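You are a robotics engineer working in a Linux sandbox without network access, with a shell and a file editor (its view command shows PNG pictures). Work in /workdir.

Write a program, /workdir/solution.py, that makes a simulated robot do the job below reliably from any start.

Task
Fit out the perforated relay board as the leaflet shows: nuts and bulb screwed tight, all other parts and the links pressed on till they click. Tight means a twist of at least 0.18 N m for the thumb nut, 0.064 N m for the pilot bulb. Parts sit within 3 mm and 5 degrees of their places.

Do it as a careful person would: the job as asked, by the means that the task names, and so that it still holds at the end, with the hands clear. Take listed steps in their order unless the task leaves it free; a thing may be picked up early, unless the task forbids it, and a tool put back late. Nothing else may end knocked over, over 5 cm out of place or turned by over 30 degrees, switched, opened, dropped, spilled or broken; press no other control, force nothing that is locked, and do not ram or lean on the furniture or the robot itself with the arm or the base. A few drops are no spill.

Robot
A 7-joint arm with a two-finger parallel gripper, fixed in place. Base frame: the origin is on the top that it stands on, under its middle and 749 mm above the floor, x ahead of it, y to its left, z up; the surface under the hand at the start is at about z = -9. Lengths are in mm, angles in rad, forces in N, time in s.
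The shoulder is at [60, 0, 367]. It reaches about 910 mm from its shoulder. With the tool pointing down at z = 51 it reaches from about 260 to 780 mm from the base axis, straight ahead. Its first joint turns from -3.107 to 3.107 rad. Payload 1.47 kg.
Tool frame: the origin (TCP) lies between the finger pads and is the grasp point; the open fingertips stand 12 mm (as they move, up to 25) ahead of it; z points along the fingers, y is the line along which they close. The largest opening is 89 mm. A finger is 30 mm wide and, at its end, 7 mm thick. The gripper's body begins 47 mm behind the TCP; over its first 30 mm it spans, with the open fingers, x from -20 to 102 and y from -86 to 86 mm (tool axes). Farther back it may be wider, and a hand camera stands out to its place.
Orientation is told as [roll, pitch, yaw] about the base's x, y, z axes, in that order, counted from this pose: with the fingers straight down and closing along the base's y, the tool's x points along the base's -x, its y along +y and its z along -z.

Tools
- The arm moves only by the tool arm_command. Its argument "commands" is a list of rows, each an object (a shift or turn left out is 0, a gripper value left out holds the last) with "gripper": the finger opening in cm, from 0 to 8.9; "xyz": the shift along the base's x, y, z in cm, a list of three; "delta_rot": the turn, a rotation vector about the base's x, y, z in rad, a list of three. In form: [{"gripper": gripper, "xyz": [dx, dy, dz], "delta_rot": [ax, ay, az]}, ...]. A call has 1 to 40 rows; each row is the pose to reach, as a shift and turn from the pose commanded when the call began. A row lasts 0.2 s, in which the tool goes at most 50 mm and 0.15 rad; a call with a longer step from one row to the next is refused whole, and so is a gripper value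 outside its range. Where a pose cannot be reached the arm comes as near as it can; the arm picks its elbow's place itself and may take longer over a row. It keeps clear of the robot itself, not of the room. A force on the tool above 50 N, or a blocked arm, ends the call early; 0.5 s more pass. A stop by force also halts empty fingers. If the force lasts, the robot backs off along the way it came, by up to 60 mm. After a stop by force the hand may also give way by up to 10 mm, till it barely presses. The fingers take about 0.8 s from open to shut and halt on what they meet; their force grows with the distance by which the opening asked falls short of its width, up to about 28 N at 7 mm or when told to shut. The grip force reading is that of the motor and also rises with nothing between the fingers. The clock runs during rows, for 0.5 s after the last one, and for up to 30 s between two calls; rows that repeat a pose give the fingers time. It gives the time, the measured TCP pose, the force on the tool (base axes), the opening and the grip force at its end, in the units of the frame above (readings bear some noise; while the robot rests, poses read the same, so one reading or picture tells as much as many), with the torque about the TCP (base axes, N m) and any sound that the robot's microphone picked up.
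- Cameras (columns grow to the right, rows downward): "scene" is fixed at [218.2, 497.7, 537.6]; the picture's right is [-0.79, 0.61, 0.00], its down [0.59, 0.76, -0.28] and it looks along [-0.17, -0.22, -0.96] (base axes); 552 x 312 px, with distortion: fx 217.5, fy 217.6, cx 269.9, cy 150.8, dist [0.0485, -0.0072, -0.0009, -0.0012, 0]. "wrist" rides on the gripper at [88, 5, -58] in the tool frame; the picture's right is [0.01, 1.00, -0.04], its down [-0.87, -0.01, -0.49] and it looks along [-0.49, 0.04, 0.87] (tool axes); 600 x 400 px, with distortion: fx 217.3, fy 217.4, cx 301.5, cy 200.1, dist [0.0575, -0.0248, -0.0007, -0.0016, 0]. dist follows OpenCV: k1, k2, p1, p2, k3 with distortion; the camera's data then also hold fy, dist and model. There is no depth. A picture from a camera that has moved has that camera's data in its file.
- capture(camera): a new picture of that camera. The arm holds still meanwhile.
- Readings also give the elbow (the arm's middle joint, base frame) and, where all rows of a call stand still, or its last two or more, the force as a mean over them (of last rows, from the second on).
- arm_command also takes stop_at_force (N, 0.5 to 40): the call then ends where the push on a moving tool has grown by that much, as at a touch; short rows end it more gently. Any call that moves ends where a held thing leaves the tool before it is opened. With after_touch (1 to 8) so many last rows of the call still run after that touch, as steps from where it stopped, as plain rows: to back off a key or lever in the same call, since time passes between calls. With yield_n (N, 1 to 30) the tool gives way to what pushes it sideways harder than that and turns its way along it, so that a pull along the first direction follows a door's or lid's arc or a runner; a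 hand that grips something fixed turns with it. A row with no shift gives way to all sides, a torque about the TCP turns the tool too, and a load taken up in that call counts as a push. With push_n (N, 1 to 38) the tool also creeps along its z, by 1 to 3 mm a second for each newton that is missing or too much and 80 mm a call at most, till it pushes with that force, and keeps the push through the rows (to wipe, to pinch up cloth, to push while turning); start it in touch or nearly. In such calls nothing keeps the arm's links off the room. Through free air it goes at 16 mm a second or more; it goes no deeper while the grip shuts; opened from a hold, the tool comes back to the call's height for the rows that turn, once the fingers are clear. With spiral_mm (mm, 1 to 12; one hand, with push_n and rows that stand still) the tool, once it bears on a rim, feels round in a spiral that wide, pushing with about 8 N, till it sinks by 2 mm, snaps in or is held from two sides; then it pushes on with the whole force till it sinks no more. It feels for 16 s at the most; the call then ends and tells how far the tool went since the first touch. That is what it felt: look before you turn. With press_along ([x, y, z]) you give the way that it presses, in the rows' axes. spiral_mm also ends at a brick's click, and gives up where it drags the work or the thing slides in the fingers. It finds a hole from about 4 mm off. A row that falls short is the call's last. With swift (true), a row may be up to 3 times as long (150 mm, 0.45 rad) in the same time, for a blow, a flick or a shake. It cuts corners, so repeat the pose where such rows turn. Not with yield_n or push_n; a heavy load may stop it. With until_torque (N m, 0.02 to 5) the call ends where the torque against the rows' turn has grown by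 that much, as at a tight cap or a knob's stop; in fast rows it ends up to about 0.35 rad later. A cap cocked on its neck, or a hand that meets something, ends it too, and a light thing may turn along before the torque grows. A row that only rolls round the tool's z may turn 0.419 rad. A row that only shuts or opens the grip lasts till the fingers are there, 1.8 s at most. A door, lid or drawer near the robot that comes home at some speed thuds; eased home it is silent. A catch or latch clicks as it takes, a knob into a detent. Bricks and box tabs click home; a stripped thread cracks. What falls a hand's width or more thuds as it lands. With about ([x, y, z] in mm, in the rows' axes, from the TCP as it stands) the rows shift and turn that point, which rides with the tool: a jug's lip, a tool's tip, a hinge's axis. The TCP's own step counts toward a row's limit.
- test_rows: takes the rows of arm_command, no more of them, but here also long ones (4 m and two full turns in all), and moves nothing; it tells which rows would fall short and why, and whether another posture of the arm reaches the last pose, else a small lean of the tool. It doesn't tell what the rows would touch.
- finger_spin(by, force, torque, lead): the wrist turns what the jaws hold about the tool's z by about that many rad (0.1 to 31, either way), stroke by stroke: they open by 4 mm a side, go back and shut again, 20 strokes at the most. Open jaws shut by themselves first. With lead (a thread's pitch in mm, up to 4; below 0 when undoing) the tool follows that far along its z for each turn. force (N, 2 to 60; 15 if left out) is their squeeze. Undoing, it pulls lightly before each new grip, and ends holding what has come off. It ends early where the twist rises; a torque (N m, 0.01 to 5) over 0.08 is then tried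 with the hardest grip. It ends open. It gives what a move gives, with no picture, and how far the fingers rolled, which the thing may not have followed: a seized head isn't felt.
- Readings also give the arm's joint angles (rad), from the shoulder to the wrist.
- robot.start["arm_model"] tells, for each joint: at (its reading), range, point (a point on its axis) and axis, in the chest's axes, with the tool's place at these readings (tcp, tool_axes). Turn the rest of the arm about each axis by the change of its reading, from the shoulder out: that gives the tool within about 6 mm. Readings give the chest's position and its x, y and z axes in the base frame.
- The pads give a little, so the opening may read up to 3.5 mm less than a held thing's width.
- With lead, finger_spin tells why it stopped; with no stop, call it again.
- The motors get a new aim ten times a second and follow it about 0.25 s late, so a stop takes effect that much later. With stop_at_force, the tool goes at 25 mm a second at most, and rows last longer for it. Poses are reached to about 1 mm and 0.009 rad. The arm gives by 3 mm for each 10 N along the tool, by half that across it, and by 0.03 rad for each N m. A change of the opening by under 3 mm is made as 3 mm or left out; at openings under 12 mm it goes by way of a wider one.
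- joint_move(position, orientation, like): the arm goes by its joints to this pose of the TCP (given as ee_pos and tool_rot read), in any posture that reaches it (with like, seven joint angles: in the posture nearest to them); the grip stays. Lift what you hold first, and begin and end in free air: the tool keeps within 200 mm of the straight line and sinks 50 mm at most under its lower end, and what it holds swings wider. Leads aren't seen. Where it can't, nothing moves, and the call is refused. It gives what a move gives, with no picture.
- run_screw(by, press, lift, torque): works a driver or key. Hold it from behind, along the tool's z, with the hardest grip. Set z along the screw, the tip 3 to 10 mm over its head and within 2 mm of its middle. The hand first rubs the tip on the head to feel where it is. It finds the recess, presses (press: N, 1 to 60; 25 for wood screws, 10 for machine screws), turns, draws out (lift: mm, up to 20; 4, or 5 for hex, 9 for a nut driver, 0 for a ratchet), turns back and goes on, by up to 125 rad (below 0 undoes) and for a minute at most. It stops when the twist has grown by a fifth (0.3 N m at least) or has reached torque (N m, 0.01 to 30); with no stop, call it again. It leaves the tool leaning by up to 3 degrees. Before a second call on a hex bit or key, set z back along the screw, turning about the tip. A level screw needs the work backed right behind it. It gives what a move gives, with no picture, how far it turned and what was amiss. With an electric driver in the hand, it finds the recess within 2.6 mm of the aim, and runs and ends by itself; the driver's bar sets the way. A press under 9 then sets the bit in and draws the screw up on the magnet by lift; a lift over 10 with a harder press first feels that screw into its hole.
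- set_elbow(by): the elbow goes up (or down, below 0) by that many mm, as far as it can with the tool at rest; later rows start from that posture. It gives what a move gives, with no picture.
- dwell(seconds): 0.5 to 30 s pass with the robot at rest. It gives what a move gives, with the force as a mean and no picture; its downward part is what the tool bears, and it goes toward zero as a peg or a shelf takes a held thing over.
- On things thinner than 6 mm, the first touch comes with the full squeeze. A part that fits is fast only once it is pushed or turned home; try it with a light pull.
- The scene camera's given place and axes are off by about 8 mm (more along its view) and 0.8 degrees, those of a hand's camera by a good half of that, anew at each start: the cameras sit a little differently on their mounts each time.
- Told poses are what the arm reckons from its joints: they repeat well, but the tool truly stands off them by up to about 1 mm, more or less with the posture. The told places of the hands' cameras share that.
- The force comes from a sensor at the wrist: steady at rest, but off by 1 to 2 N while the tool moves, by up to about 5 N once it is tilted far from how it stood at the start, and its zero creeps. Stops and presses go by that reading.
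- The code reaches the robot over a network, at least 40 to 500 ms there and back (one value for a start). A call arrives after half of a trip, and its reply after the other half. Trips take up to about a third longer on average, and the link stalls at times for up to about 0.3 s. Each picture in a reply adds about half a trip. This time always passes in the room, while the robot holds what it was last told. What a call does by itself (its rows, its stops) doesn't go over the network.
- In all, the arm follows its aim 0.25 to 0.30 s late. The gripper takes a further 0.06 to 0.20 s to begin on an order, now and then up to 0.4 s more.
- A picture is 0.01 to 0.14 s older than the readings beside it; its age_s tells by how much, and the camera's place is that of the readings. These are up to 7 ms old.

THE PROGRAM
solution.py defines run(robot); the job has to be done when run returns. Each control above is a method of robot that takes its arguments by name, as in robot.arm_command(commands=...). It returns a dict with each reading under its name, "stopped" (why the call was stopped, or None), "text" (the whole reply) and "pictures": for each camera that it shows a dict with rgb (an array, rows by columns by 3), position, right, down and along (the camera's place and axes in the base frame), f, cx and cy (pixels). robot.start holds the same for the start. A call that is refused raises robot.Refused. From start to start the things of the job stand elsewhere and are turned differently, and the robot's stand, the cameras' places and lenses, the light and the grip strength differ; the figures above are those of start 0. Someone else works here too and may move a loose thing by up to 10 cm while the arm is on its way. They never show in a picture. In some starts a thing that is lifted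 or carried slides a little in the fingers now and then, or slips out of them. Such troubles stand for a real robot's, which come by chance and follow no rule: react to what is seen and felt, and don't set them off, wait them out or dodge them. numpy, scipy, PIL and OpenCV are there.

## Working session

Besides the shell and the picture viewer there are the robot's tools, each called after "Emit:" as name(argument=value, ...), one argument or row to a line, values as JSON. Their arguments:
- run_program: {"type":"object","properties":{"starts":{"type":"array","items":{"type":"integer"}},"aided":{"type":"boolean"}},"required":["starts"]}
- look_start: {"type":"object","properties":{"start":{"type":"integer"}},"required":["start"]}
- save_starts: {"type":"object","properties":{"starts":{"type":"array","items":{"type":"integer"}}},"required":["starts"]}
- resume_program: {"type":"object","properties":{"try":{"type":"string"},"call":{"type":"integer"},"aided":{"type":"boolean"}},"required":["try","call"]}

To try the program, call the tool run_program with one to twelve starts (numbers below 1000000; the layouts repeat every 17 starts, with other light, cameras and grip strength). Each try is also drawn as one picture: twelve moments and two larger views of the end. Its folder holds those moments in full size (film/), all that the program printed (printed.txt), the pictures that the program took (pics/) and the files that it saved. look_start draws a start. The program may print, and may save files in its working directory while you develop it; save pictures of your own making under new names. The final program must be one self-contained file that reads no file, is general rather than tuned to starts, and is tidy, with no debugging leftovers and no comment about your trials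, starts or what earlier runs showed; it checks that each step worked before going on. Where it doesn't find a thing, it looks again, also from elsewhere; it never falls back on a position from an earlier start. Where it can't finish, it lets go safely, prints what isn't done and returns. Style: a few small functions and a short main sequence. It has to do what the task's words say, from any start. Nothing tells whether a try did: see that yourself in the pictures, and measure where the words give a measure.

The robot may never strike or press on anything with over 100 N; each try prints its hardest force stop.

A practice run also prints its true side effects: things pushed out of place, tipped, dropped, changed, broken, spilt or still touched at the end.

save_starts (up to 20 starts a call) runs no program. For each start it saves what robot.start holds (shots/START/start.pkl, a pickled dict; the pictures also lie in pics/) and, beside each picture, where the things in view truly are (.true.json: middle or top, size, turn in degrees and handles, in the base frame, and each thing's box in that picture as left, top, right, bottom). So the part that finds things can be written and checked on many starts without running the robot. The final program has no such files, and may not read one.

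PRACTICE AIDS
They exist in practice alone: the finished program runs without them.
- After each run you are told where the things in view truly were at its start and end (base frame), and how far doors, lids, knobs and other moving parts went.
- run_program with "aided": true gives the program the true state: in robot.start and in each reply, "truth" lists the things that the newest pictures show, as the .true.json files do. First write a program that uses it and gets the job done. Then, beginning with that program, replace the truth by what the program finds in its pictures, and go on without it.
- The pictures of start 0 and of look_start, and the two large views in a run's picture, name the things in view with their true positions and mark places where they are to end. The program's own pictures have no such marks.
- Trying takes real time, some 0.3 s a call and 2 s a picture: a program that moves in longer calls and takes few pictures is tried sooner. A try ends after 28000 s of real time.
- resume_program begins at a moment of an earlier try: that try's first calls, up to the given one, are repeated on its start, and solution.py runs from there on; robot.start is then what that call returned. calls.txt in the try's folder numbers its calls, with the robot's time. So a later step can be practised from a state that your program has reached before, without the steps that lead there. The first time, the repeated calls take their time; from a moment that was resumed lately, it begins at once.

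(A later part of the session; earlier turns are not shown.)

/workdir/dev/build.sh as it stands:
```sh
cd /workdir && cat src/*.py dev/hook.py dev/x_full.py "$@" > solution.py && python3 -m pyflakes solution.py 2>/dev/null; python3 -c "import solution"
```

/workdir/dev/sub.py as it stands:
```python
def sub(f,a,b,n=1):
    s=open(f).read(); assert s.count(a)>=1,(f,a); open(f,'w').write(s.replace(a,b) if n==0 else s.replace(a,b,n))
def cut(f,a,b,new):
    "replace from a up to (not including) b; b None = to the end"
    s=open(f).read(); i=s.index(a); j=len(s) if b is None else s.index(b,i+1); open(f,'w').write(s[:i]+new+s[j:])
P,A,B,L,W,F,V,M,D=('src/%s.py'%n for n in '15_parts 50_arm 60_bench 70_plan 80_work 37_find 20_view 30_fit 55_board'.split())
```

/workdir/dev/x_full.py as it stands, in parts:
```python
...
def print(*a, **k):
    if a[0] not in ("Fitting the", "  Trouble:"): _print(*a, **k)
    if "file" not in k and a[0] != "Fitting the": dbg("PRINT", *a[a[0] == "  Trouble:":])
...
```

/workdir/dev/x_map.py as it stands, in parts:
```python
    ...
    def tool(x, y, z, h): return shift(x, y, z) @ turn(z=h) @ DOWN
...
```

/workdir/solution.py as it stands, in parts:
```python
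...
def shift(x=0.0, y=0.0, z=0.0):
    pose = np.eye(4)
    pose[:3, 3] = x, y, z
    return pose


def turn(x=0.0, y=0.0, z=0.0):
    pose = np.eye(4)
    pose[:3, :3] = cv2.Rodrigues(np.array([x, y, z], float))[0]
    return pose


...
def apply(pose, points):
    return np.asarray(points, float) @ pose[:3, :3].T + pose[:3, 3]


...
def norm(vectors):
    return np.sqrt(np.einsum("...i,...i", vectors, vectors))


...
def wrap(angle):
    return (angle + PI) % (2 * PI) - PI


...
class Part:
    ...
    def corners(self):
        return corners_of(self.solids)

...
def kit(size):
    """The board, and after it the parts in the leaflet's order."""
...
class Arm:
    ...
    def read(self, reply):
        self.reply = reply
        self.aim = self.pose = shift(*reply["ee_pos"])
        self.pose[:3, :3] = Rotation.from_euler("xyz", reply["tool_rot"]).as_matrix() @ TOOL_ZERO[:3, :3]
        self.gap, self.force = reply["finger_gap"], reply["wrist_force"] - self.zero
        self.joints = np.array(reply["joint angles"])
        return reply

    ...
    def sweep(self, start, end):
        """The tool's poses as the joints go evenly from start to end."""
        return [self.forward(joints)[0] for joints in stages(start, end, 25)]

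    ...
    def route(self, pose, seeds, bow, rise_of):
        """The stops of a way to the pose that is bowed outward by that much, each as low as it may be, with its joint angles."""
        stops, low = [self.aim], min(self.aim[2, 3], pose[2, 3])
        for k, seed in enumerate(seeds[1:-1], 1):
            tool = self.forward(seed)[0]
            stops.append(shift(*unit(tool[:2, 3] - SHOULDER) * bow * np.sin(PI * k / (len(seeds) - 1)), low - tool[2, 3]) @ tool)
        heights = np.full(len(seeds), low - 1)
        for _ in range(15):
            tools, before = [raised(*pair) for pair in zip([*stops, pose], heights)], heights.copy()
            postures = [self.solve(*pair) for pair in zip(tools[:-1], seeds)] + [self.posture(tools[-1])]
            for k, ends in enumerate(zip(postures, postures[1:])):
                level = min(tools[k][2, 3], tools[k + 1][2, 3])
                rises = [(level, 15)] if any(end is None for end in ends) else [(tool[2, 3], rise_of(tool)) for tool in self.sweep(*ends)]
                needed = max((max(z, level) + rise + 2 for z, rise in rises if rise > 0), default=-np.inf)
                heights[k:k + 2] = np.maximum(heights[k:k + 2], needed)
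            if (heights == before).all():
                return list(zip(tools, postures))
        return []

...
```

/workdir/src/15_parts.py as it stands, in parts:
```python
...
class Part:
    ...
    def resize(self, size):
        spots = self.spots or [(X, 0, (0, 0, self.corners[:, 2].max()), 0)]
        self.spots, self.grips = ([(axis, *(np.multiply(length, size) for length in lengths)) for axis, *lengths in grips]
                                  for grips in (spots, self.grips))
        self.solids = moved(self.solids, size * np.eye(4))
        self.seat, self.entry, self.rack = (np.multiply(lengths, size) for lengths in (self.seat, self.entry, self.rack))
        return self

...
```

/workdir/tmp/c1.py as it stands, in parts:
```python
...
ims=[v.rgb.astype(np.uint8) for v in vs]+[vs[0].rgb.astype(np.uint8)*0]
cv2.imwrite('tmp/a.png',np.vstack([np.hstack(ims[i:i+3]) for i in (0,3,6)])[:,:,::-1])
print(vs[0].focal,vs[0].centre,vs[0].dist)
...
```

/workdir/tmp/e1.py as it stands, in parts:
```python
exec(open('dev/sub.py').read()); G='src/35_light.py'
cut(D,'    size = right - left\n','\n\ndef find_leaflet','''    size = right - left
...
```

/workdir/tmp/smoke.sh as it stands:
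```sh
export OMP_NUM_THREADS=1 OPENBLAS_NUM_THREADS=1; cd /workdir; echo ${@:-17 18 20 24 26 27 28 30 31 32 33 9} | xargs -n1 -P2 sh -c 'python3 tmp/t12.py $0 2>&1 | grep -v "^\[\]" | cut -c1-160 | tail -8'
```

```bash
cd /workdir && python3 - <<'E'
exec(open('dev/sub.py').read())
sub(A,'''                rises = [(level, 15)] if any(end is None for end in ends) else [(tool[2, 3], rise_of(tool)) for tool in self.sweep(*ends)]
''','''                reached = all(end is not None for end in ends)
                rises = [(tool[2, 3], rise_of(tool)) for tool in self.sweep(*ends)] if reached else [(level, 15)]
''')
E
export OMP_NUM_THREADS=1 OPENBLAS_NUM_THREADS=1; bash dev/build.sh; timeout 500 bash tmp/smoke.sh 18 20; cat src/*.py > solution.py && python3 -c "import solution" && cp -r src old/src_032; tail -18 solution.py
```

```text
20 52.64861726760864 [594] [226, np.float64(268.82784074349007)] descents [np.float64(1413.639728883755)]
['fuse base']
18 62.58500909805298 [588] [223, np.float64(272.6618914398194)] descents [np.float64(1530.1840185220676)]
    bench.arm.move(raised(bench.arm.aim, bench.table[2, 3] + 250))


def run(robot):
    arm = Arm(robot)
    bench = attempt(set_up, arm, 390) or attempt(set_up, arm, 480)
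    if not bench:
        print("Not done: any of the steps, as the board was not found")
        return
    for part in bench.parts:
        for _ in range(10):
            if (part.needs or part.host).done and not part.done:
                print("Fitting the", part.name)
                attempt(fit, bench, part)
                attempt(let_go, bench)
    attempt(withdraw, bench)
    left = [part.name for part in bench.parts if not part.done]
    print("Not done: " + ", ".join(left) if left else "All parts are fitted.")
```

Emit:
run_program(
  starts=[2000,2001,2002,2003,2004,2005,2006,2007,2008,2009],
)

```text
start 2000: the program ran to its end; ended at 2300 s after 1090 calls; force stops 0; side effects: none; picture: runs/032_start2000/film.png
truly, at the start (base frame, mm): mounting rail middle [331.0, -513.0, 14.0], turned 1.0 degrees; thumb nut middle [275.0, -673.0, 4.0], turned -79.0 degrees; grey overload relay middle [404.0, -104.0, 38.0], turned -93.0 degrees; red dial cover middle [388.0, 94.0, 1.0], turned -73.0 degrees; blue terminal link middle [212.0, 57.0, 23.0], turned -89.0 degrees; red terminal link middle [214.0, -20.0, 23.0], turned -89.0 degrees; blue overload relay middle [443.0, 28.0, 38.0], turned -115.0 degrees; white dial cover middle [277.0, 141.0, 1.0], turned -78.0 degrees; yellow terminal link middle [213.0, 18.0, 23.0], turned -89.0 degrees; green terminal link middle [215.0, -58.0, 23.0], turned -89.0 degrees; grey terminal block middle [284.0, -569.0, 18.0], turned -117.0 degrees; blue terminal block middle [367.0, -602.0, 18.0], turned -85.0 degrees; green terminal block middle [336.0, -719.0, 18.0], turned -84.0 degrees; safety breaker middle [283.0, -90.0, 13.0], turned -100.0 degrees; surface switch middle [305.0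, -15.0, 6.0], turned -145.0 degrees; fuse base middle [496.0, -569.0, 6.0], turned 11.0 degrees
truly, at the end (base frame, mm): mounting rail middle [353.0, -297.0, 18.0], turned -89.0 degrees; thumb nut middle [349.0, -162.0, 22.0], turned -78.0 degrees; thumb nut middle [356.0, -433.0, 22.0], turned -126.0 degrees; grey overload relay middle [359.0, -212.0, 55.0], turned -89.0 degrees; red dial cover middle [362.0, -199.0, 98.0], turned -87.0 degrees; blue terminal link middle [346.0, -213.0, 103.0], turned -89.0 degrees; red terminal link middle [327.0, -205.0, 64.0], turned 91.0 degrees; blue overload relay middle [361.0, -282.0, 55.0], turned -88.0 degrees; white dial cover middle [364.0, -269.0, 98.0], turned -170.0 degrees; yellow terminal link middle [347.0, -283.0, 103.0], turned -88.0 degrees; green terminal link middle [329.0, -291.0, 64.0], turned 92.0 degrees; grey terminal block middle [354.0, -337.0, 35.0], turned -88.0 degrees; blue terminal block middle [355.0, -367.0, 35.0], turned -88.0 degrees; green terminal block middle [356.0, -397.0, 35.0], turned -89.0 degrees; safety breaker middle [237.0, -254.0, 29.0], turned -89.0 degrees; surface switch middle [239.0, -330.0, 23.0], turned -89.0 degrees
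Fitting the rail
Fitting the left nut
Fitting the right nut
Fitting the grey relay
Fitting the blue relay
Fitting the grey block
Fitting the blue block
Fitting the green block
Fitting the red cover
Fitting the white cover
Fitting the blue link
Fitting the yellow link
Fitting the red link
Fitting the green link
Fitting the fuse base
Fitting the breaker
Fitting the switch
Fitting the lampholder
Fitting the bulb
Fitting the fuse carrier
All parts are fitted.

start 2001: the program ran to its end; ended at 2303 s after 1222 calls; force stops 0; side effects: none; picture: runs/032_start2001/film.png
truly, at the start (base frame, mm): mounting rail middle [227.0, -287.0, 15.0], turned -30.0 degrees; grey overload relay middle [490.0, 60.0, 38.0], turned -126.0 degrees; red dial cover middle [591.0, 221.0, 2.0], turned -147.0 degrees; blue terminal link middle [423.0, 258.0, 23.0], turned -120.0 degrees; red terminal link middle [386.0, 194.0, 23.0], turned -120.0 degrees; blue overload relay middle [578.0, 144.0, 38.0], turned -137.0 degrees; white dial cover middle [663.0, 155.0, 2.0], turned -84.0 degrees; yellow terminal link middle [405.0, 226.0, 23.0], turned -120.0 degrees; green terminal link middle [367.0, 162.0, 23.0], turned -120.0 degrees; grey terminal block middle [194.0, -325.0, 19.0], turned -146.0 degrees; blue terminal block middle [138.0, -357.0, 19.0], turned -91.0 degrees; green terminal block middle [55.0, -385.0, 19.0], turned -97.0 degrees; safety breaker middle [459.0, 201.0, 14.0], turned 142.0 degrees; surface switch middle [292.0, -419.0, 8.0], turned 147.0 degrees; fuse base middle [494.0, 277.0, 7.0], turned -132.0 degrees; fuse carrier middle [188.0, -462.0, 20.0], turned -120.0 degrees
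truly, at the end (base frame, mm): mounting rail middle [357.0, -115.0, 19.0], turned -120.0 degrees; thumb nut middle [291.0, -228.0, 23.0], turned -40.0 degrees; thumb nut middle [423.0, -1.0, 23.0], turned -40.0 degrees; grey overload relay middle [405.0, -48.0, 55.0], turned -120.0 degrees; red dial cover middle [414.0, -39.0, 96.0], turned 142.0 degrees; blue terminal link middle [394.0, -42.0, 101.0], turned -119.0 degrees; red terminal link middle [382.0, -26.0, 63.0], turned -119.0 degrees; blue overload relay middle [371.0, -107.0, 55.0], turned -120.0 degrees; yellow terminal link middle [360.0, -101.0, 101.0], turned -119.0 degrees; green terminal link middle [340.0, -98.0, 64.0], turned -119.0 degrees; grey terminal block middle [337.0, -148.0, 35.0], turned 59.0 degrees; blue terminal block middle [323.0, -173.0, 35.0], turned -120.0 degrees; green terminal block middle [308.0, -199.0, 35.0], turned -120.0 degrees; safety breaker middle [284.0, -20.0, 30.0], turned -120.0 degrees; surface switch middle [247.0, -84.0, 23.0], turned -120.0 degrees; fuse base middle [319.0, 40.0, 23.0], turned -120.0 degrees
Fitting the rail
Fitting the left nut
Fitting the right nut
  Trouble: it has slipped out of the fingers
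Fitting the right nut
Fitting the right nut
Fitting the right nut
Fitting the grey relay
Fitting the blue relay
Fitting the grey block
Fitting the blue block
Fitting the green block
Fitting the red cover
Fitting the white cover
Fitting the blue link
Fitting the yellow link
Fitting the red link
Fitting the green link
Fitting the fuse base
Fitting the breaker
Fitting the switch
Fitting the lampholder
Fitting the bulb
Fitting the fuse carrier
All parts are fitted.

start 2002: the program ran to its end; ended at 2045 s after 1071 calls; force stops 0; side effects: none; picture: runs/032_start2002/film.png
truly, at the start (base frame, mm): mounting rail middle [269.0, -365.0, 12.0], turned -11.0 degrees; grey overload relay middle [423.0, 73.0, 37.0], turned -108.0 degrees; red dial cover middle [329.0, 290.0, -1.0], turned -100.0 degrees; blue terminal link middle [273.0, 217.0, 21.0], turned -101.0 degrees; red terminal link middle [258.0, 141.0, 21.0], turned -101.0 degrees; blue overload relay middle [476.0, 130.0, 37.0], turned -108.0 degrees; white dial cover middle [443.0, 187.0, -1.0], turned -138.0 degrees; yellow terminal link middle [265.0, 179.0, 21.0], turned -101.0 degrees; green terminal link middle [251.0, 103.0, 21.0], turned -101.0 degrees; grey terminal block middle [237.0, -417.0, 16.0], turned -106.0 degrees; blue terminal block middle [278.0, -483.0, 16.0], turned -100.0 degrees; green terminal block middle [196.0, -543.0, 16.0], turned -121.0 degrees; safety breaker middle [312.0, 61.0, 11.0], turned -82.0 degrees; surface switch middle [348.0, 116.0, 5.0], turned -96.0 degrees; fuse base middle [381.0, 247.0, 4.0], turned -116.0 degrees; fuse carrier middle [289.0, -542.0, 17.0], turned -101.0 degrees
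truly, at the end (base frame, mm): mounting rail middle [336.0, -160.0, 16.0], turned -101.0 degrees; thumb nut middle [362.0, -24.0, 20.0], turned 120.0 degrees; grey overload relay middle [360.0, -77.0, 54.0], turned -101.0 degrees; red dial cover middle [367.0, -65.0, 98.0], turned -164.0 degrees; blue terminal link middle [347.0, -75.0, 103.0], turned -100.0 degrees; red terminal link middle [330.0, -64.0, 63.0], turned -101.0 degrees; blue overload relay middle [347.0, -147.0, 54.0], turned -100.0 degrees; white dial cover middle [353.0, -135.0, 98.0], turned -178.0 degrees; yellow terminal link middle [334.0, -145.0, 102.0], turned -100.0 degrees; green terminal link middle [314.0, -149.0, 63.0], turned -101.0 degrees; grey terminal block middle [329.0, -200.0, 33.0], turned -100.0 degrees; blue terminal block middle [323.0, -230.0, 33.0], turned -100.0 degrees; green terminal block middle [318.0, -260.0, 33.0], turned -100.0 degrees; safety breaker middle [231.0, -92.0, 27.0], turned -101.0 degrees; surface switch middle [217.0, -168.0, 21.0], turned -101.0 degrees; fuse base middle [245.0, -20.0, 20.0], turned 79.0 degrees
Fitting the rail
Fitting the left nut
Fitting the right nut
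Fitting the grey relay
Fitting the blue relay
Fitting the grey block
Fitting the blue block
Fitting the green block
Fitting the red cover
Fitting the white cover
Fitting the blue link
Fitting the yellow link
Fitting the red link
Fitting the green link
Fitting the fuse base
Fitting the breaker
Fitting the switch
Fitting the lampholder
Fitting the bulb
Fitting the fuse carrier
All parts are fitted.

start 2003: the program ran to its end; ended at 2002 s after 1049 calls; force stops 0; side effects: none; picture: runs/032_start2003/film.png
truly, at the start (base frame, mm): mounting rail middle [343.0, -226.0, 14.0], turned 7.0 degrees; thumb nut middle [277.0, -309.0, 4.0], turned -107.0 degrees; thumb nut middle [210.0, -287.0, 4.0], turned -64.0 degrees; grey overload relay middle [436.0, 217.0, 36.0], turned -85.0 degrees; red dial cover middle [475.0, 258.0, 1.0], turned -101.0 degrees; blue terminal link middle [247.0, 299.0, 21.0], turned -91.0 degrees; red terminal link middle [247.0, 263.0, 21.0], turned -91.0 degrees; blue overload relay middle [431.0, 297.0, 36.0], turned -79.0 degrees; white dial cover middle [421.0, 360.0, 1.0], turned -127.0 degrees; yellow terminal link middle [248.0, 335.0, 21.0], turned -91.0 degrees; green terminal link middle [246.0, 227.0, 21.0], turned -91.0 degrees; grey terminal block middle [343.0, -287.0, 17.0], turned -85.0 degrees; blue terminal block middle [235.0, -421.0, 17.0], turned -53.0 degrees; green terminal block middle [156.0, -305.0, 17.0], turned -101.0 degrees; safety breaker middle [329.0, 361.0, 12.0], turned -17.0 degrees; surface switch middle [310.0, 258.0, 6.0], turned -67.0 degrees
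truly, at the end (base frame, mm): mounting rail middle [370.0, -22.0, 17.0], turned -91.0 degrees; thumb nut middle [373.0, 106.0, 21.0], turned 155.0 degrees; grey overload relay middle [379.0, 57.0, 52.0], turned -92.0 degrees; red dial cover middle [383.0, 70.0, 93.0], turned -139.0 degrees; blue terminal link middle [367.0, 58.0, 97.0], turned -92.0 degrees; red terminal link middle [349.0, 66.0, 60.0], turned -92.0 degrees; blue overload relay middle [378.0, -9.0, 52.0], turned -91.0 degrees; white dial cover middle [382.0, 3.0, 93.0], turned -170.0 degrees; yellow terminal link middle [365.0, -9.0, 97.0], turned -92.0 degrees; green terminal link middle [347.0, -16.0, 60.0], turned -92.0 degrees; grey terminal block middle [369.0, -60.0, 33.0], turned -91.0 degrees; blue terminal block middle [368.0, -89.0, 33.0], turned -91.0 degrees; safety breaker middle [263.0, 24.0, 27.0], turned -91.0 degrees; surface switch middle [261.0, -48.0, 21.0], turned -91.0 degrees; fuse base middle [264.0, 92.0, 21.0], turned -92.0 degrees; fuse carrier middle [264.0, 93.0, 34.0], turned 89.0 degrees
Fitting the rail
Fitting the left nut
Fitting the right nut
Fitting the grey relay
Fitting the blue relay
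Fitting the grey block
Fitting the blue block
Fitting the green block
Fitting the red cover
Fitting the white cover
Fitting the blue link
Fitting the yellow link
Fitting the red link
Fitting the green link
Fitting the fuse base
Fitting the breaker
Fitting the switch
Fitting the lampholder
Fitting the bulb
Fitting the fuse carrier
All parts are fitted.

start 2004: the program ran to its end; ended at 2290 s after 1100 calls; force stops 0; side effects: none; picture: runs/032_start2004/film.png
truly, at the start (base frame, mm): mounting rail middle [325.0, 31.0, 13.0], turned -8.0 degrees; thumb nut middle [189.0, 3.0, 3.0], turned -129.0 degrees; thumb nut middle [336.0, -68.0, 3.0], turned -115.0 degrees; grey overload relay middle [463.0, 454.0, 36.0], turned -79.0 degrees; red dial cover middle [334.0, 546.0, -1.0], turned -124.0 degrees; blue terminal link middle [296.0, 611.0, 21.0], turned -98.0 degrees; red terminal link middle [281.0, 499.0, 21.0], turned -98.0 degrees; blue overload relay middle [480.0, 540.0, 36.0], turned -96.0 degrees; white dial cover middle [554.0, 554.0, -1.0], turned -103.0 degrees; yellow terminal link middle [291.0, 574.0, 21.0], turned -98.0 degrees; green terminal link middle [286.0, 536.0, 21.0], turned -98.0 degrees; grey terminal block middle [159.0, -138.0, 16.0], turned -112.0 degrees; blue terminal block middle [292.0, -96.0, 16.0], turned -97.0 degrees; green terminal block middle [290.0, -40.0, 16.0], turned -117.0 degrees; safety breaker middle [347.0, 435.0, 11.0], turned -112.0 degrees; surface switch middle [380.0, 499.0, 5.0], turned -106.0 degrees
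truly, at the end (base frame, mm): mounting rail middle [380.0, 240.0, 17.0], turned -97.0 degrees; thumb nut middle [398.0, 374.0, 20.0], turned -137.0 degrees; thumb nut middle [362.0, 107.0, 20.0], turned -130.0 degrees; grey overload relay middle [398.0, 322.0, 53.0], turned -98.0 degrees; red dial cover middle [404.0, 335.0, 96.0], turned 163.0 degrees; blue terminal link middle [385.0, 324.0, 101.0], turned -97.0 degrees; red terminal link middle [368.0, 334.0, 62.0], turned -97.0 degrees; blue overload relay middle [389.0, 253.0, 53.0], turned -97.0 degrees; white dial cover middle [395.0, 265.0, 96.0], turned -52.0 degrees; yellow terminal link middle [377.0, 254.0, 101.0], turned -96.0 degrees; green terminal link middle [357.0, 249.0, 62.0], turned -97.0 degrees; grey terminal block middle [375.0, 200.0, 33.0], turned 83.0 degrees; blue terminal block middle [371.0, 171.0, 33.0], turned 83.0 degrees; green terminal block middle [367.0, 141.0, 33.0], turned -97.0 degrees; safety breaker middle [273.0, 301.0, 27.0], turned -97.0 degrees; surface switch middle [263.0, 225.0, 21.0], turned -97.0 degrees
Fitting the rail
Fitting the left nut
Fitting the right nut
Fitting the grey relay
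Fitting the blue relay
Fitting the grey block
Fitting the blue block
Fitting the green block
Fitting the red cover
Fitting the white cover
Fitting the blue link
Fitting the yellow link
Fitting the red link
Fitting the green link
Fitting the fuse base
Fitting the breaker
Fitting the switch
Fitting the lampholder
Fitting the bulb
Fitting the fuse carrier
All parts are fitted.

start 2005: the program ran to its end; ended at 2117 s after 1083 calls; force stops 0; side effects: none; picture: runs/032_start2005/film.png
truly, at the start (base frame, mm): mounting rail middle [306.0, -441.0, 9.0], turned -7.0 degrees; thumb nut middle [300.0, -617.0, 0.0], turned -115.0 degrees; grey overload relay middle [434.0, -21.0, 35.0], turned -93.0 degrees; red dial cover middle [414.0, 181.0, -4.0], turned -71.0 degrees; blue terminal link middle [240.0, 99.0, 19.0], turned 88.0 degrees; red terminal link middle [238.0, 59.0, 19.0], turned -92.0 degrees; blue overload relay middle [469.0, 95.0, 35.0], turned -66.0 degrees; white dial cover middle [532.0, 81.0, -4.0], turned -104.0 degrees; yellow terminal link middle [241.0, 139.0, 19.0], turned 88.0 degrees; green terminal link middle [237.0, 19.0, 19.0], turned -92.0 degrees; grey terminal block middle [301.0, -503.0, 14.0], turned -115.0 degrees; blue terminal block middle [236.0, -613.0, 14.0], turned -64.0 degrees; green terminal block middle [302.0, -561.0, 14.0], turned -111.0 degrees; safety breaker middle [469.0, -532.0, 9.0], turned 23.0 degrees; surface switch middle [326.0, 92.0, 2.0], turned -115.0 degrees; fuse base middle [320.0, 166.0, 1.0], turned -104.0 degrees
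truly, at the end (base frame, mm): mounting rail middle [363.0, -226.0, 14.0], turned -92.0 degrees; thumb nut middle [368.0, -84.0, 18.0], turned 22.0 degrees; grey overload relay middle [374.0, -138.0, 53.0], turned -92.0 degrees; red dial cover middle [379.0, -124.0, 98.0], turned -94.0 degrees; blue terminal link middle [360.0, -138.0, 103.0], turned -92.0 degrees; red terminal link middle [341.0, -129.0, 62.0], turned -92.0 degrees; blue overload relay middle [371.0, -212.0, 53.0], turned -92.0 degrees; white dial cover middle [376.0, -198.0, 98.0], turned -121.0 degrees; yellow terminal link middle [358.0, -211.0, 103.0], turned 88.0 degrees; green terminal link middle [337.0, -219.0, 62.0], turned -92.0 degrees; grey terminal block middle [361.0, -269.0, 32.0], turned -92.0 degrees; blue terminal block middle [360.0, -300.0, 32.0], turned -92.0 degrees; green terminal block middle [359.0, -332.0, 32.0], turned -92.0 degrees; safety breaker middle [244.0, -173.0, 26.0], turned -92.0 degrees; surface switch middle [241.0, -253.0, 19.0], turned -92.0 degrees; fuse base middle [247.0, -97.0, 18.0], turned 88.0 degrees
Fitting the rail
Fitting the left nut
Fitting the right nut
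Fitting the grey relay
Fitting the blue relay
Fitting the grey block
Fitting the blue block
Fitting the green block
Fitting the red cover
Fitting the white cover
Fitting the blue link
Fitting the yellow link
Fitting the red link
Fitting the green link
Fitting the fuse base
Fitting the breaker
Fitting the switch
Fitting the lampholder
Fitting the bulb
Fitting the fuse carrier
All parts are fitted.

start 2006: the program ran to its end; ended at 2355 s after 1159 calls; force stops 0; side effects: none; picture: runs/032_start2006/film.png
truly, at the start (base frame, mm): mounting rail middle [355.0, 71.0, 10.0], turned 31.0 degrees; thumb nut middle [190.0, -78.0, 1.0], turned -41.0 degrees; thumb nut middle [321.0, -63.0, 1.0], turned -89.0 degrees; grey overload relay middle [151.0, 584.0, 35.0], turned 131.0 degrees; blue terminal link middle [-32.0, 507.0, 19.0], turned -59.0 degrees; red terminal link middle [8.0, 440.0, 19.0], turned -59.0 degrees; blue overload relay middle [207.0, 536.0, 35.0], turned 108.0 degrees; white dial cover middle [77.0, 656.0, -3.0], turned -45.0 degrees; yellow terminal link middle [-12.0, 474.0, 19.0], turned -59.0 degrees; green terminal link middle [29.0, 407.0, 19.0], turned -59.0 degrees; grey terminal block middle [353.0, 13.0, 14.0], turned -40.0 degrees; blue terminal block middle [426.0, -126.0, 14.0], turned -46.0 degrees; green terminal block middle [409.0, -53.0, 14.0], turned -56.0 degrees; safety breaker middle [106.0, 432.0, 9.0], turned -50.0 degrees; surface switch middle [67.0, 490.0, 3.0], turned -60.0 degrees; fuse base middle [20.0, 570.0, 2.0], turned -49.0 degrees
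truly, at the end (base frame, mm): mounting rail middle [269.0, 270.0, 15.0], turned -59.0 degrees; thumb nut middle [196.0, 389.0, 19.0], turned 131.0 degrees; thumb nut middle [340.0, 151.0, 19.0], turned 44.0 degrees; grey overload relay middle [231.0, 348.0, 53.0], turned -59.0 degrees; red dial cover middle [227.0, 362.0, 97.0], turned 173.0 degrees; blue terminal link middle [219.0, 342.0, 102.0], turned -59.0 degrees; red terminal link middle [198.0, 338.0, 62.0], turned -59.0 degrees; blue overload relay middle [268.0, 287.0, 53.0], turned -58.0 degrees; white dial cover middle [264.0, 300.0, 97.0], turned -101.0 degrees; yellow terminal link middle [257.0, 279.0, 102.0], turned -59.0 degrees; green terminal link middle [244.0, 262.0, 62.0], turned -58.0 degrees; grey terminal block middle [290.0, 235.0, 32.0], turned 121.0 degrees; blue terminal block middle [306.0, 208.0, 32.0], turned -59.0 degrees; green terminal block middle [322.0, 181.0, 32.0], turned 121.0 degrees; safety breaker middle [143.0, 249.0, 26.0], turned -59.0 degrees; surface switch middle [183.0, 182.0, 19.0], turned -59.0 degrees
Fitting the rail
Fitting the left nut
Fitting the right nut
Fitting the grey relay
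Fitting the blue relay
Fitting the grey block
Fitting the blue block
Fitting the green block
Fitting the red cover
Fitting the white cover
Fitting the blue link
Fitting the yellow link
Fitting the red link
Fitting the green link
Fitting the fuse base
Fitting the breaker
Fitting the switch
Fitting the lampholder
Fitting the bulb
Fitting the fuse carrier
All parts are fitted.

start 2007: the program ran to its end; ended at 2282 s after 1058 calls; force stops 0; side effects: none; picture: runs/032_start2007/film.png
truly, at the start (base frame, mm): mounting rail middle [484.0, 52.0, 14.0], turned 64.0 degrees; thumb nut middle [349.0, -111.0, 8.0], turned 5.0 degrees; thumb nut middle [495.0, -118.0, 8.0], turned -62.0 degrees; grey overload relay middle [199.0, 419.0, 43.0], turned -38.0 degrees; blue terminal link middle [-33.0, 344.0, 27.0], turned -39.0 degrees; red terminal link middle [29.0, 294.0, 27.0], turned -39.0 degrees; blue overload relay middle [128.0, 486.0, 43.0], turned -50.0 degrees; white dial cover middle [117.0, 549.0, 4.0], turned -26.0 degrees; yellow terminal link middle [-2.0, 319.0, 27.0], turned -39.0 degrees; green terminal link middle [61.0, 269.0, 27.0], turned -39.0 degrees; grey terminal block middle [540.0, 29.0, 22.0], turned -26.0 degrees; blue terminal block middle [578.0, 23.0, 22.0], turned -20.0 degrees; green terminal block middle [625.0, -93.0, 22.0], turned -21.0 degrees; safety breaker middle [148.0, 310.0, 17.0], turned -41.0 degrees; surface switch middle [72.0, 388.0, 10.0], turned -57.0 degrees; fuse base middle [21.0, 438.0, 9.0], turned -52.0 degrees
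truly, at the end (base frame, mm): mounting rail middle [333.0, 225.0, 22.0], turned -39.0 degrees; thumb nut middle [221.0, 314.0, 26.0], turned -45.0 degrees; grey overload relay middle [269.0, 287.0, 61.0], turned -39.0 degrees; red dial cover middle [261.0, 299.0, 107.0], turned -84.0 degrees; blue terminal link middle [260.0, 276.0, 112.0], turned -38.0 degrees; red terminal link middle [241.0, 266.0, 70.0], turned -38.0 degrees; blue overload relay middle [326.0, 241.0, 61.0], turned -38.0 degrees; white dial cover middle [318.0, 252.0, 107.0], turned -52.0 degrees; yellow terminal link middle [318.0, 230.0, 112.0], turned -38.0 degrees; green terminal link middle [312.0, 209.0, 70.0], turned 142.0 degrees; grey terminal block middle [366.0, 199.0, 40.0], turned -38.0 degrees; blue terminal block middle [391.0, 179.0, 40.0], turned -39.0 degrees; green terminal block middle [415.0, 159.0, 40.0], turned -39.0 degrees; safety breaker middle [220.0, 162.0, 34.0], turned -39.0 degrees; surface switch middle [282.0, 112.0, 27.0], turned -38.0 degrees; fuse base middle [160.0, 209.0, 26.0], turned 141.0 degrees
Fitting the rail
Fitting the left nut
Fitting the right nut
Fitting the grey relay
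Fitting the blue relay
Fitting the grey block
Fitting the blue block
Fitting the green block
Fitting the red cover
  Trouble: it is not seen in its place
Fitting the white cover
Fitting the blue link
Fitting the yellow link
Fitting the red link
Fitting the green link
Fitting the fuse base
Fitting the breaker
Fitting the switch
Fitting the lampholder
Fitting the bulb
Fitting the fuse carrier
All parts are fitted.

start 2008: the program ran to its end; ended at 2348 s after 1096 calls; force stops 0; side effects: none; picture: runs/032_start2008/film.png
truly, at the start (base frame, mm): mounting rail middle [345.0, -314.0, 10.0], turned -6.0 degrees; thumb nut middle [198.0, -375.0, 0.0], turned -61.0 degrees; thumb nut middle [353.0, 254.0, 0.0], turned -70.0 degrees; grey overload relay middle [457.0, 219.0, 34.0], turned 89.0 degrees; red dial cover middle [377.0, 309.0, -4.0], turned -88.0 degrees; blue overload relay middle [443.0, 131.0, 34.0], turned 99.0 degrees; white dial cover middle [78.0, -405.0, -4.0], turned -126.0 degrees; green terminal link middle [217.0, 142.0, 19.0], turned -88.0 degrees; grey terminal block middle [297.0, -388.0, 14.0], turned -55.0 degrees; blue terminal block middle [297.0, -510.0, 14.0], turned -48.0 degrees; green terminal block middle [339.0, -418.0, 14.0], turned -79.0 degrees; safety breaker middle [434.0, -396.0, 9.0], turned 4.0 degrees; surface switch middle [290.0, 204.0, 2.0], turned -79.0 degrees; fuse base middle [274.0, 302.0, 1.0], turned -97.0 degrees; fuse carrier middle [393.0, -479.0, 15.0], turned -88.0 degrees; batten lampholder middle [330.0, 143.0, 7.0], turned -73.0 degrees
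truly, at the end (base frame, mm): mounting rail middle [358.0, -95.0, 14.0], turned -88.0 degrees; thumb nut middle [353.0, 43.0, 18.0], turned -178.0 degrees; grey overload relay middle [363.0, -9.0, 52.0], turned -88.0 degrees; red dial cover middle [366.0, 4.0, 96.0], turned -131.0 degrees; blue terminal link middle [350.0, -10.0, 101.0], turned -88.0 degrees; red terminal link middle [330.0, -2.0, 61.0], turned -89.0 degrees; blue overload relay middle [365.0, -81.0, 52.0], turned -89.0 degrees; white dial cover middle [369.0, -67.0, 96.0], turned -44.0 degrees; yellow terminal link middle [352.0, -81.0, 101.0], turned -89.0 degrees; green terminal link middle [333.0, -90.0, 61.0], turned -89.0 degrees; grey terminal block middle [359.0, -136.0, 31.0], turned -88.0 degrees; safety breaker middle [239.0, -52.0, 25.0], turned -88.0 degrees; surface switch middle [242.0, -130.0, 18.0], turned -89.0 degrees; fuse base middle [237.0, 22.0, 18.0], turned 92.0 degrees; fuse carrier middle [237.0, 22.0, 33.0], turned 93.0 degrees; relay board leaflet middle [600.0, -66.0, 115.0], turned -90.0 degrees
Fitting the rail
Fitting the left nut
Fitting the right nut
Fitting the grey relay
Fitting the blue relay
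Fitting the grey block
Fitting the blue block
Fitting the green block
Fitting the red cover
Fitting the white cover
Fitting the blue link
Fitting the yellow link
Fitting the red link
Fitting the green link
Fitting the fuse base
Fitting the breaker
Fitting the switch
Fitting the lampholder
Fitting the bulb
Fitting the fuse carrier
All parts are fitted.

start 2009: the program ran to its end; ended at 2177 s after 1110 calls; force stops 0; side effects: none; picture: runs/032_start2009/film.png
truly, at the start (base frame, mm): mounting rail middle [330.0, 91.0, 7.0], turned 36.0 degrees; thumb nut middle [273.0, -41.0, 1.0], turned -22.0 degrees; thumb nut middle [310.0, -85.0, 1.0], turned -73.0 degrees; grey overload relay middle [221.0, 589.0, 34.0], turned -66.0 degrees; blue overload relay middle [221.0, 487.0, 34.0], turned -43.0 degrees; grey terminal block middle [364.0, 47.0, 14.0], turned -42.0 degrees; blue terminal block middle [435.0, -79.0, 14.0], turned 124.0 degrees; green terminal block middle [414.0, -34.0, 14.0], turned 94.0 degrees; safety breaker middle [128.0, 419.0, 9.0], turned -66.0 degrees; surface switch middle [70.0, 478.0, 3.0], turned -72.0 degrees; fuse base middle [21.0, 609.0, 2.0], turned -40.0 degrees; fuse carrier middle [486.0, -38.0, 15.0], turned -60.0 degrees; batten lampholder middle [455.0, 74.0, 8.0], turned -83.0 degrees; pilot bulb middle [532.0, -11.0, 25.0], turned -60.0 degrees; relay board leaflet middle [484.0, 408.0, 131.0], turned -61.0 degrees
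truly, at the end (base frame, mm): mounting rail middle [269.0, 281.0, 14.0], turned -60.0 degrees; thumb nut middle [336.0, 166.0, 18.0], turned -12.0 degrees; thumb nut middle [202.0, 397.0, 18.0], turned 2.0 degrees; grey overload relay middle [235.0, 357.0, 51.0], turned -60.0 degrees; blue terminal link middle [224.0, 350.0, 98.0], turned -61.0 degrees; red terminal link middle [203.0, 348.0, 60.0], turned -60.0 degrees; blue overload relay middle [269.0, 297.0, 51.0], turned -60.0 degrees; white dial cover middle [266.0, 310.0, 93.0], turned -70.0 degrees; green terminal link middle [246.0, 274.0, 59.0], turned -59.0 degrees; grey terminal block middle [289.0, 247.0, 31.0], turned 120.0 degrees; blue terminal block middle [304.0, 221.0, 31.0], turned -60.0 degrees; green terminal block middle [319.0, 195.0, 31.0], turned 120.0 degrees; safety breaker middle [149.0, 264.0, 25.0], turned -60.0 degrees; surface switch middle [187.0, 199.0, 19.0], turned -60.0 degrees; fuse base middle [113.0, 326.0, 18.0], turned -60.0 degrees; fuse carrier middle [113.0, 326.0, 32.0], turned -59.0 degrees
Fitting the rail
Fitting the left nut
Fitting the right nut
Fitting the grey relay
Fitting the blue relay
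Fitting the grey block
Fitting the blue block
Fitting the green block
Fitting the red cover
Fitting the white cover
Fitting the blue link
Fitting the yellow link
Fitting the red link
Fitting the green link
Fitting the fuse base
Fitting the breaker
Fitting the switch
Fitting the lampholder
Fitting the bulb
Fitting the fuse carrier
All parts are fitted.
```

```bash
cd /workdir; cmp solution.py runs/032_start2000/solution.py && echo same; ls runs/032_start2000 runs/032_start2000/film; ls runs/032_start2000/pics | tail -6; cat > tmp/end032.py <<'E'
import numpy as np
# true end poses from the run's reply: x, y, z, turn
T={
2000:dict(rail=(353,-297,18,-89),ln=(349,-162,22),rn=(356,-433,22),gr=(359,-212,55,-89),rc=(362,-199,98),bl=(346,-213,103,-89),rl=(327,-205,64,91),br=(361,-282,55,-88),wc=(364,-269,98),yl=(347,-283,103,-88),gl=(329,-291,64,92),b1=(354,-337,35,-88),b2=(355,-367,35,-88),b3=(356,-397,35,-89),bk=(237,-254,29,-89),sw=(239,-330,23,-89)),
2001:dict(rail=(357,-115,19,-120),rn=(291,-228,23),ln=(423,-1,23),gr=(405,-48,55,-120),rc=(414,-39,96),bl=(394,-42,101,-119),rl=(382,-26,63,-119),br=(371,-107,55,-120),yl=(360,-101,101,-119),gl=(340,-98,64,-119),b1=(337,-148,35,59),b2=(323,-173,35,-120),b3=(308,-199,35,-120),bk=(284,-20,30,-120),sw=(247,-84,23,-120),fb=(319,40,23,-120)),
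2002:dict(rail=(336,-160,16,-101),ln=(362,-24,20),gr=(360,-77,54,-101),rc=(367,-65,98),bl=(347,-75,103,-100),rl=(330,-64,63,-101),br=(347,-147,54,-100),wc=(353,-135,98),yl=(334,-145,102,-100),gl=(314,-149,63,-101),b1=(329,-200,33,-100),b2=(323,-230,33,-100),b3=(318,-260,33,-100),bk=(231,-92,27,-101),sw=(217,-168,21,-101),fb=(245,-20,20,79)),
2003:dict(rail=(370,-22,17,-91),ln=(373,106,21),gr=(379,57,52,-92),rc=(383,70,93),bl=(367,58,97,-92),rl=(349,66,60,-92),br=(378,-9,52,-91),wc=(382,3,93),yl=(365,-9,97,-92),gl=(347,-16,60,-92),b1=(369,-60,33,-91),b2=(368,-89,33,-91),bk=(263,24,27,-91),sw=(261,-48,21,-91),fb=(264,92,21,-92),fc=(264,93,34,89)),
2004:dict(rail=(380,240,17,-97),ln=(398,374,20),rn=(362,107,20),gr=(398,322,53,-98),rc=(404,335,96),bl=(385,324,101,-97),rl=(368,334,62,-97),br=(389,253,53,-97),wc=(395,265,96),yl=(377,254,101,-96),gl=(357,249,62,-97),b1=(375,200,33,83),b2=(371,171,33,83),b3=(367,141,33,-97),bk=(273,301,27,-97),sw=(263,225,21,-97)),
2005:dict(rail=(363,-226,14,-92),ln=(368,-84,18),gr=(374,-138,53,-92),rc=(379,-124,98),bl=(360,-138,103,-92),rl=(341,-129,62,-92),br=(371,-212,53,-92),wc=(376,-198,98),yl=(358,-211,103,88),gl=(337,-219,62,-92),b1=(361,-269,32,-92),b2=(360,-300,32,-92),b3=(359,-332,32,-92),bk=(244,-173,26,-92),sw=(241,-253,19,-92),fb=(247,-97,18,88)),
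2006:dict(rail=(269,270,15,-59),ln=(196,389,19),rn=(340,151,19),gr=(231,348,53,-59),rc=(227,362,97),bl=(219,342,102,-59),rl=(198,338,62,-59),br=(268,287,53,-58),wc=(264,300,97),yl=(257,279,102,-59),gl=(244,262,62,-58),b1=(290,235,32,121),b2=(306,208,32,-59),b3=(322,181,32,121),bk=(143,249,26,-59),sw=(183,182,19,-59)),
2007:dict(rail=(333,225,22,-39),ln=(221,314,26),gr=(269,287,61,-39),rc=(261,299,107),bl=(260,276,112,-38),rl=(241,266,70,-38),br=(326,241,61,-38),wc=(318,252,107),yl=(318,230,112,-38),gl=(312,209,70,142),b1=(366,199,40,-38),b2=(391,179,40,-39),b3=(415,159,40,-39),bk=(220,162,34,-39),sw=(282,112,27,-38),fb=(160,209,26,141)),
2008:dict(rail=(358,-95,14,-88),ln=(353,43,18),gr=(363,-9,52,-88),rc=(366,4,96),bl=(350,-10,101,-88),rl=(330,-2,61,-89),br=(365,-81,52,-89),wc=(369,-67,96),yl=(352,-81,101,-89),gl=(333,-90,61,-89),b1=(359,-136,31,-88),bk=(239,-52,25,-88),sw=(242,-130,18,-89),fb=(237,22,18,92),fc=(237,22,33,93)),
2009:dict(rail=(269,281,14,-60),rn=(336,166,18),ln=(202,397,18),gr=(235,357,51,-60),bl=(224,350,98,-61),rl=(203,348,60,-60),br=(269,297,51,-60),wc=(266,310,93),gl=(246,274,59,-59),b1=(289,247,31,120),b2=(304,221,31,-60),b3=(319,195,31,120),bk=(149,264,25,-60),sw=(187,199,19,-60),fb=(113,326,18,-60),fc=(113,326,32,-59))}
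import sys; sys.path.insert(0,'.')
from solution import *
K='rail ln rn gr br b1 b2 b3 rc wc bl yl rl gl fb bk sw lh bu fc'.split()
board,*parts=kit(1.0)
nom=lambda p: np.zeros(3) if p is board else nom(p.host)+p.seat
N={k:nom(p)+(p.corners.min(0)+p.corners.max(0))/2 for k,p in zip(K,parts)}
for s,t in T.items():
    res=lambda x: np.array([apply(shift(*x[:3])@turn(z=x[3]),N[k]*x[4])-v[:3] for k,v in t.items()])
    x=least_squares(lambda x:res(x).ravel(),[*t['rail'][:3],np.radians(t['rail'][3]),1]).x
    d=dict(zip(t,norm(res(x)))); a={k:abs(np.degrees(wrap((np.radians(v[3])-x[3])*f)/f)) for k,v in t.items() if len(v)>3 for f in [1 if k in('rail','gr','br','bk','sw') else 2]}
    print(s,'size %.3f'%x[4],'worst %s %.1f mm'%max(d.items(),key=lambda i:i[1]),'%s %.1f deg'%max(a.items(),key=lambda i:i[1]),'red cover %.1f'%d.get('rc',np.nan))
E
python3 tmp/end032.py
```

```text
same
runs/032_start2000:
calls.txt
film
film.png
pics
printed.txt
solution.py

runs/032_start2000/film:
00_0s.png
01_37s.png
02_82s.png
03_168s.png
04_238s.png
05_469s.png
06_781s.png
07_1073s.png
08_1394s.png
09_1716s.png
10_2006s.png
11_2300s.png
962_wrist.json
962_wrist.png
965_wrist.json
965_wrist.png
986_wrist.json
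986_wrist.png
2000 size 1.003 worst rn 1.2 mm br 0.5 deg red cover 0.7
2001 size 0.970 worst ln 1.1 mm bl 1.3 deg red cover 1.1
2002 size 1.018 worst ln 1.0 mm bl 0.7 deg red cover 0.4
2003 size 0.949 worst ln 1.1 mm bl 0.6 deg red cover 0.3
2004 size 0.997 worst ln 0.8 mm yl 1.5 deg red cover 0.6
2005 size 1.054 worst rl 1.1 mm yl 0.2 deg red cover 0.8
2006 size 1.032 worst rn 1.1 mm br 0.9 deg red cover 0.7
2007 size 1.055 worst rl 1.1 mm bl 0.7 deg red cover 0.5
2008 size 1.024 worst rc 0.8 mm fc 1.1 deg red cover 0.8
2009 size 0.989 worst gl 1.2 mm bl 1.0 deg red cover nan
```

```bash
cd /workdir && python3 - <<'E'
import cv2,glob,numpy as np,os
print(cv2.imread('runs/032_start2000/film.png').shape, cv2.imread('runs/032_start2000/film/11_2300s.png').shape)
ims=[]
for s in range(2000,2010):
    fs=sorted(glob.glob('runs/032_start%d/pics/*_wrist.png'%s),key=lambda f:int(os.path.basename(f).split('_')[0]))
    im=cv2.resize(cv2.imread(fs[-2]),(600,400)); cv2.putText(im,str(s),(5,25),0,.8,(0,255,255),2); ims.append(im)
ims+=[ims[0]*0]*2
cv2.imwrite('tmp/a.png',np.vstack([np.hstack(ims[i:i+3]) for i in (0,3,6,9)]))
E
```

```text
(1000, 1280, 3) (400, 640, 3)
```

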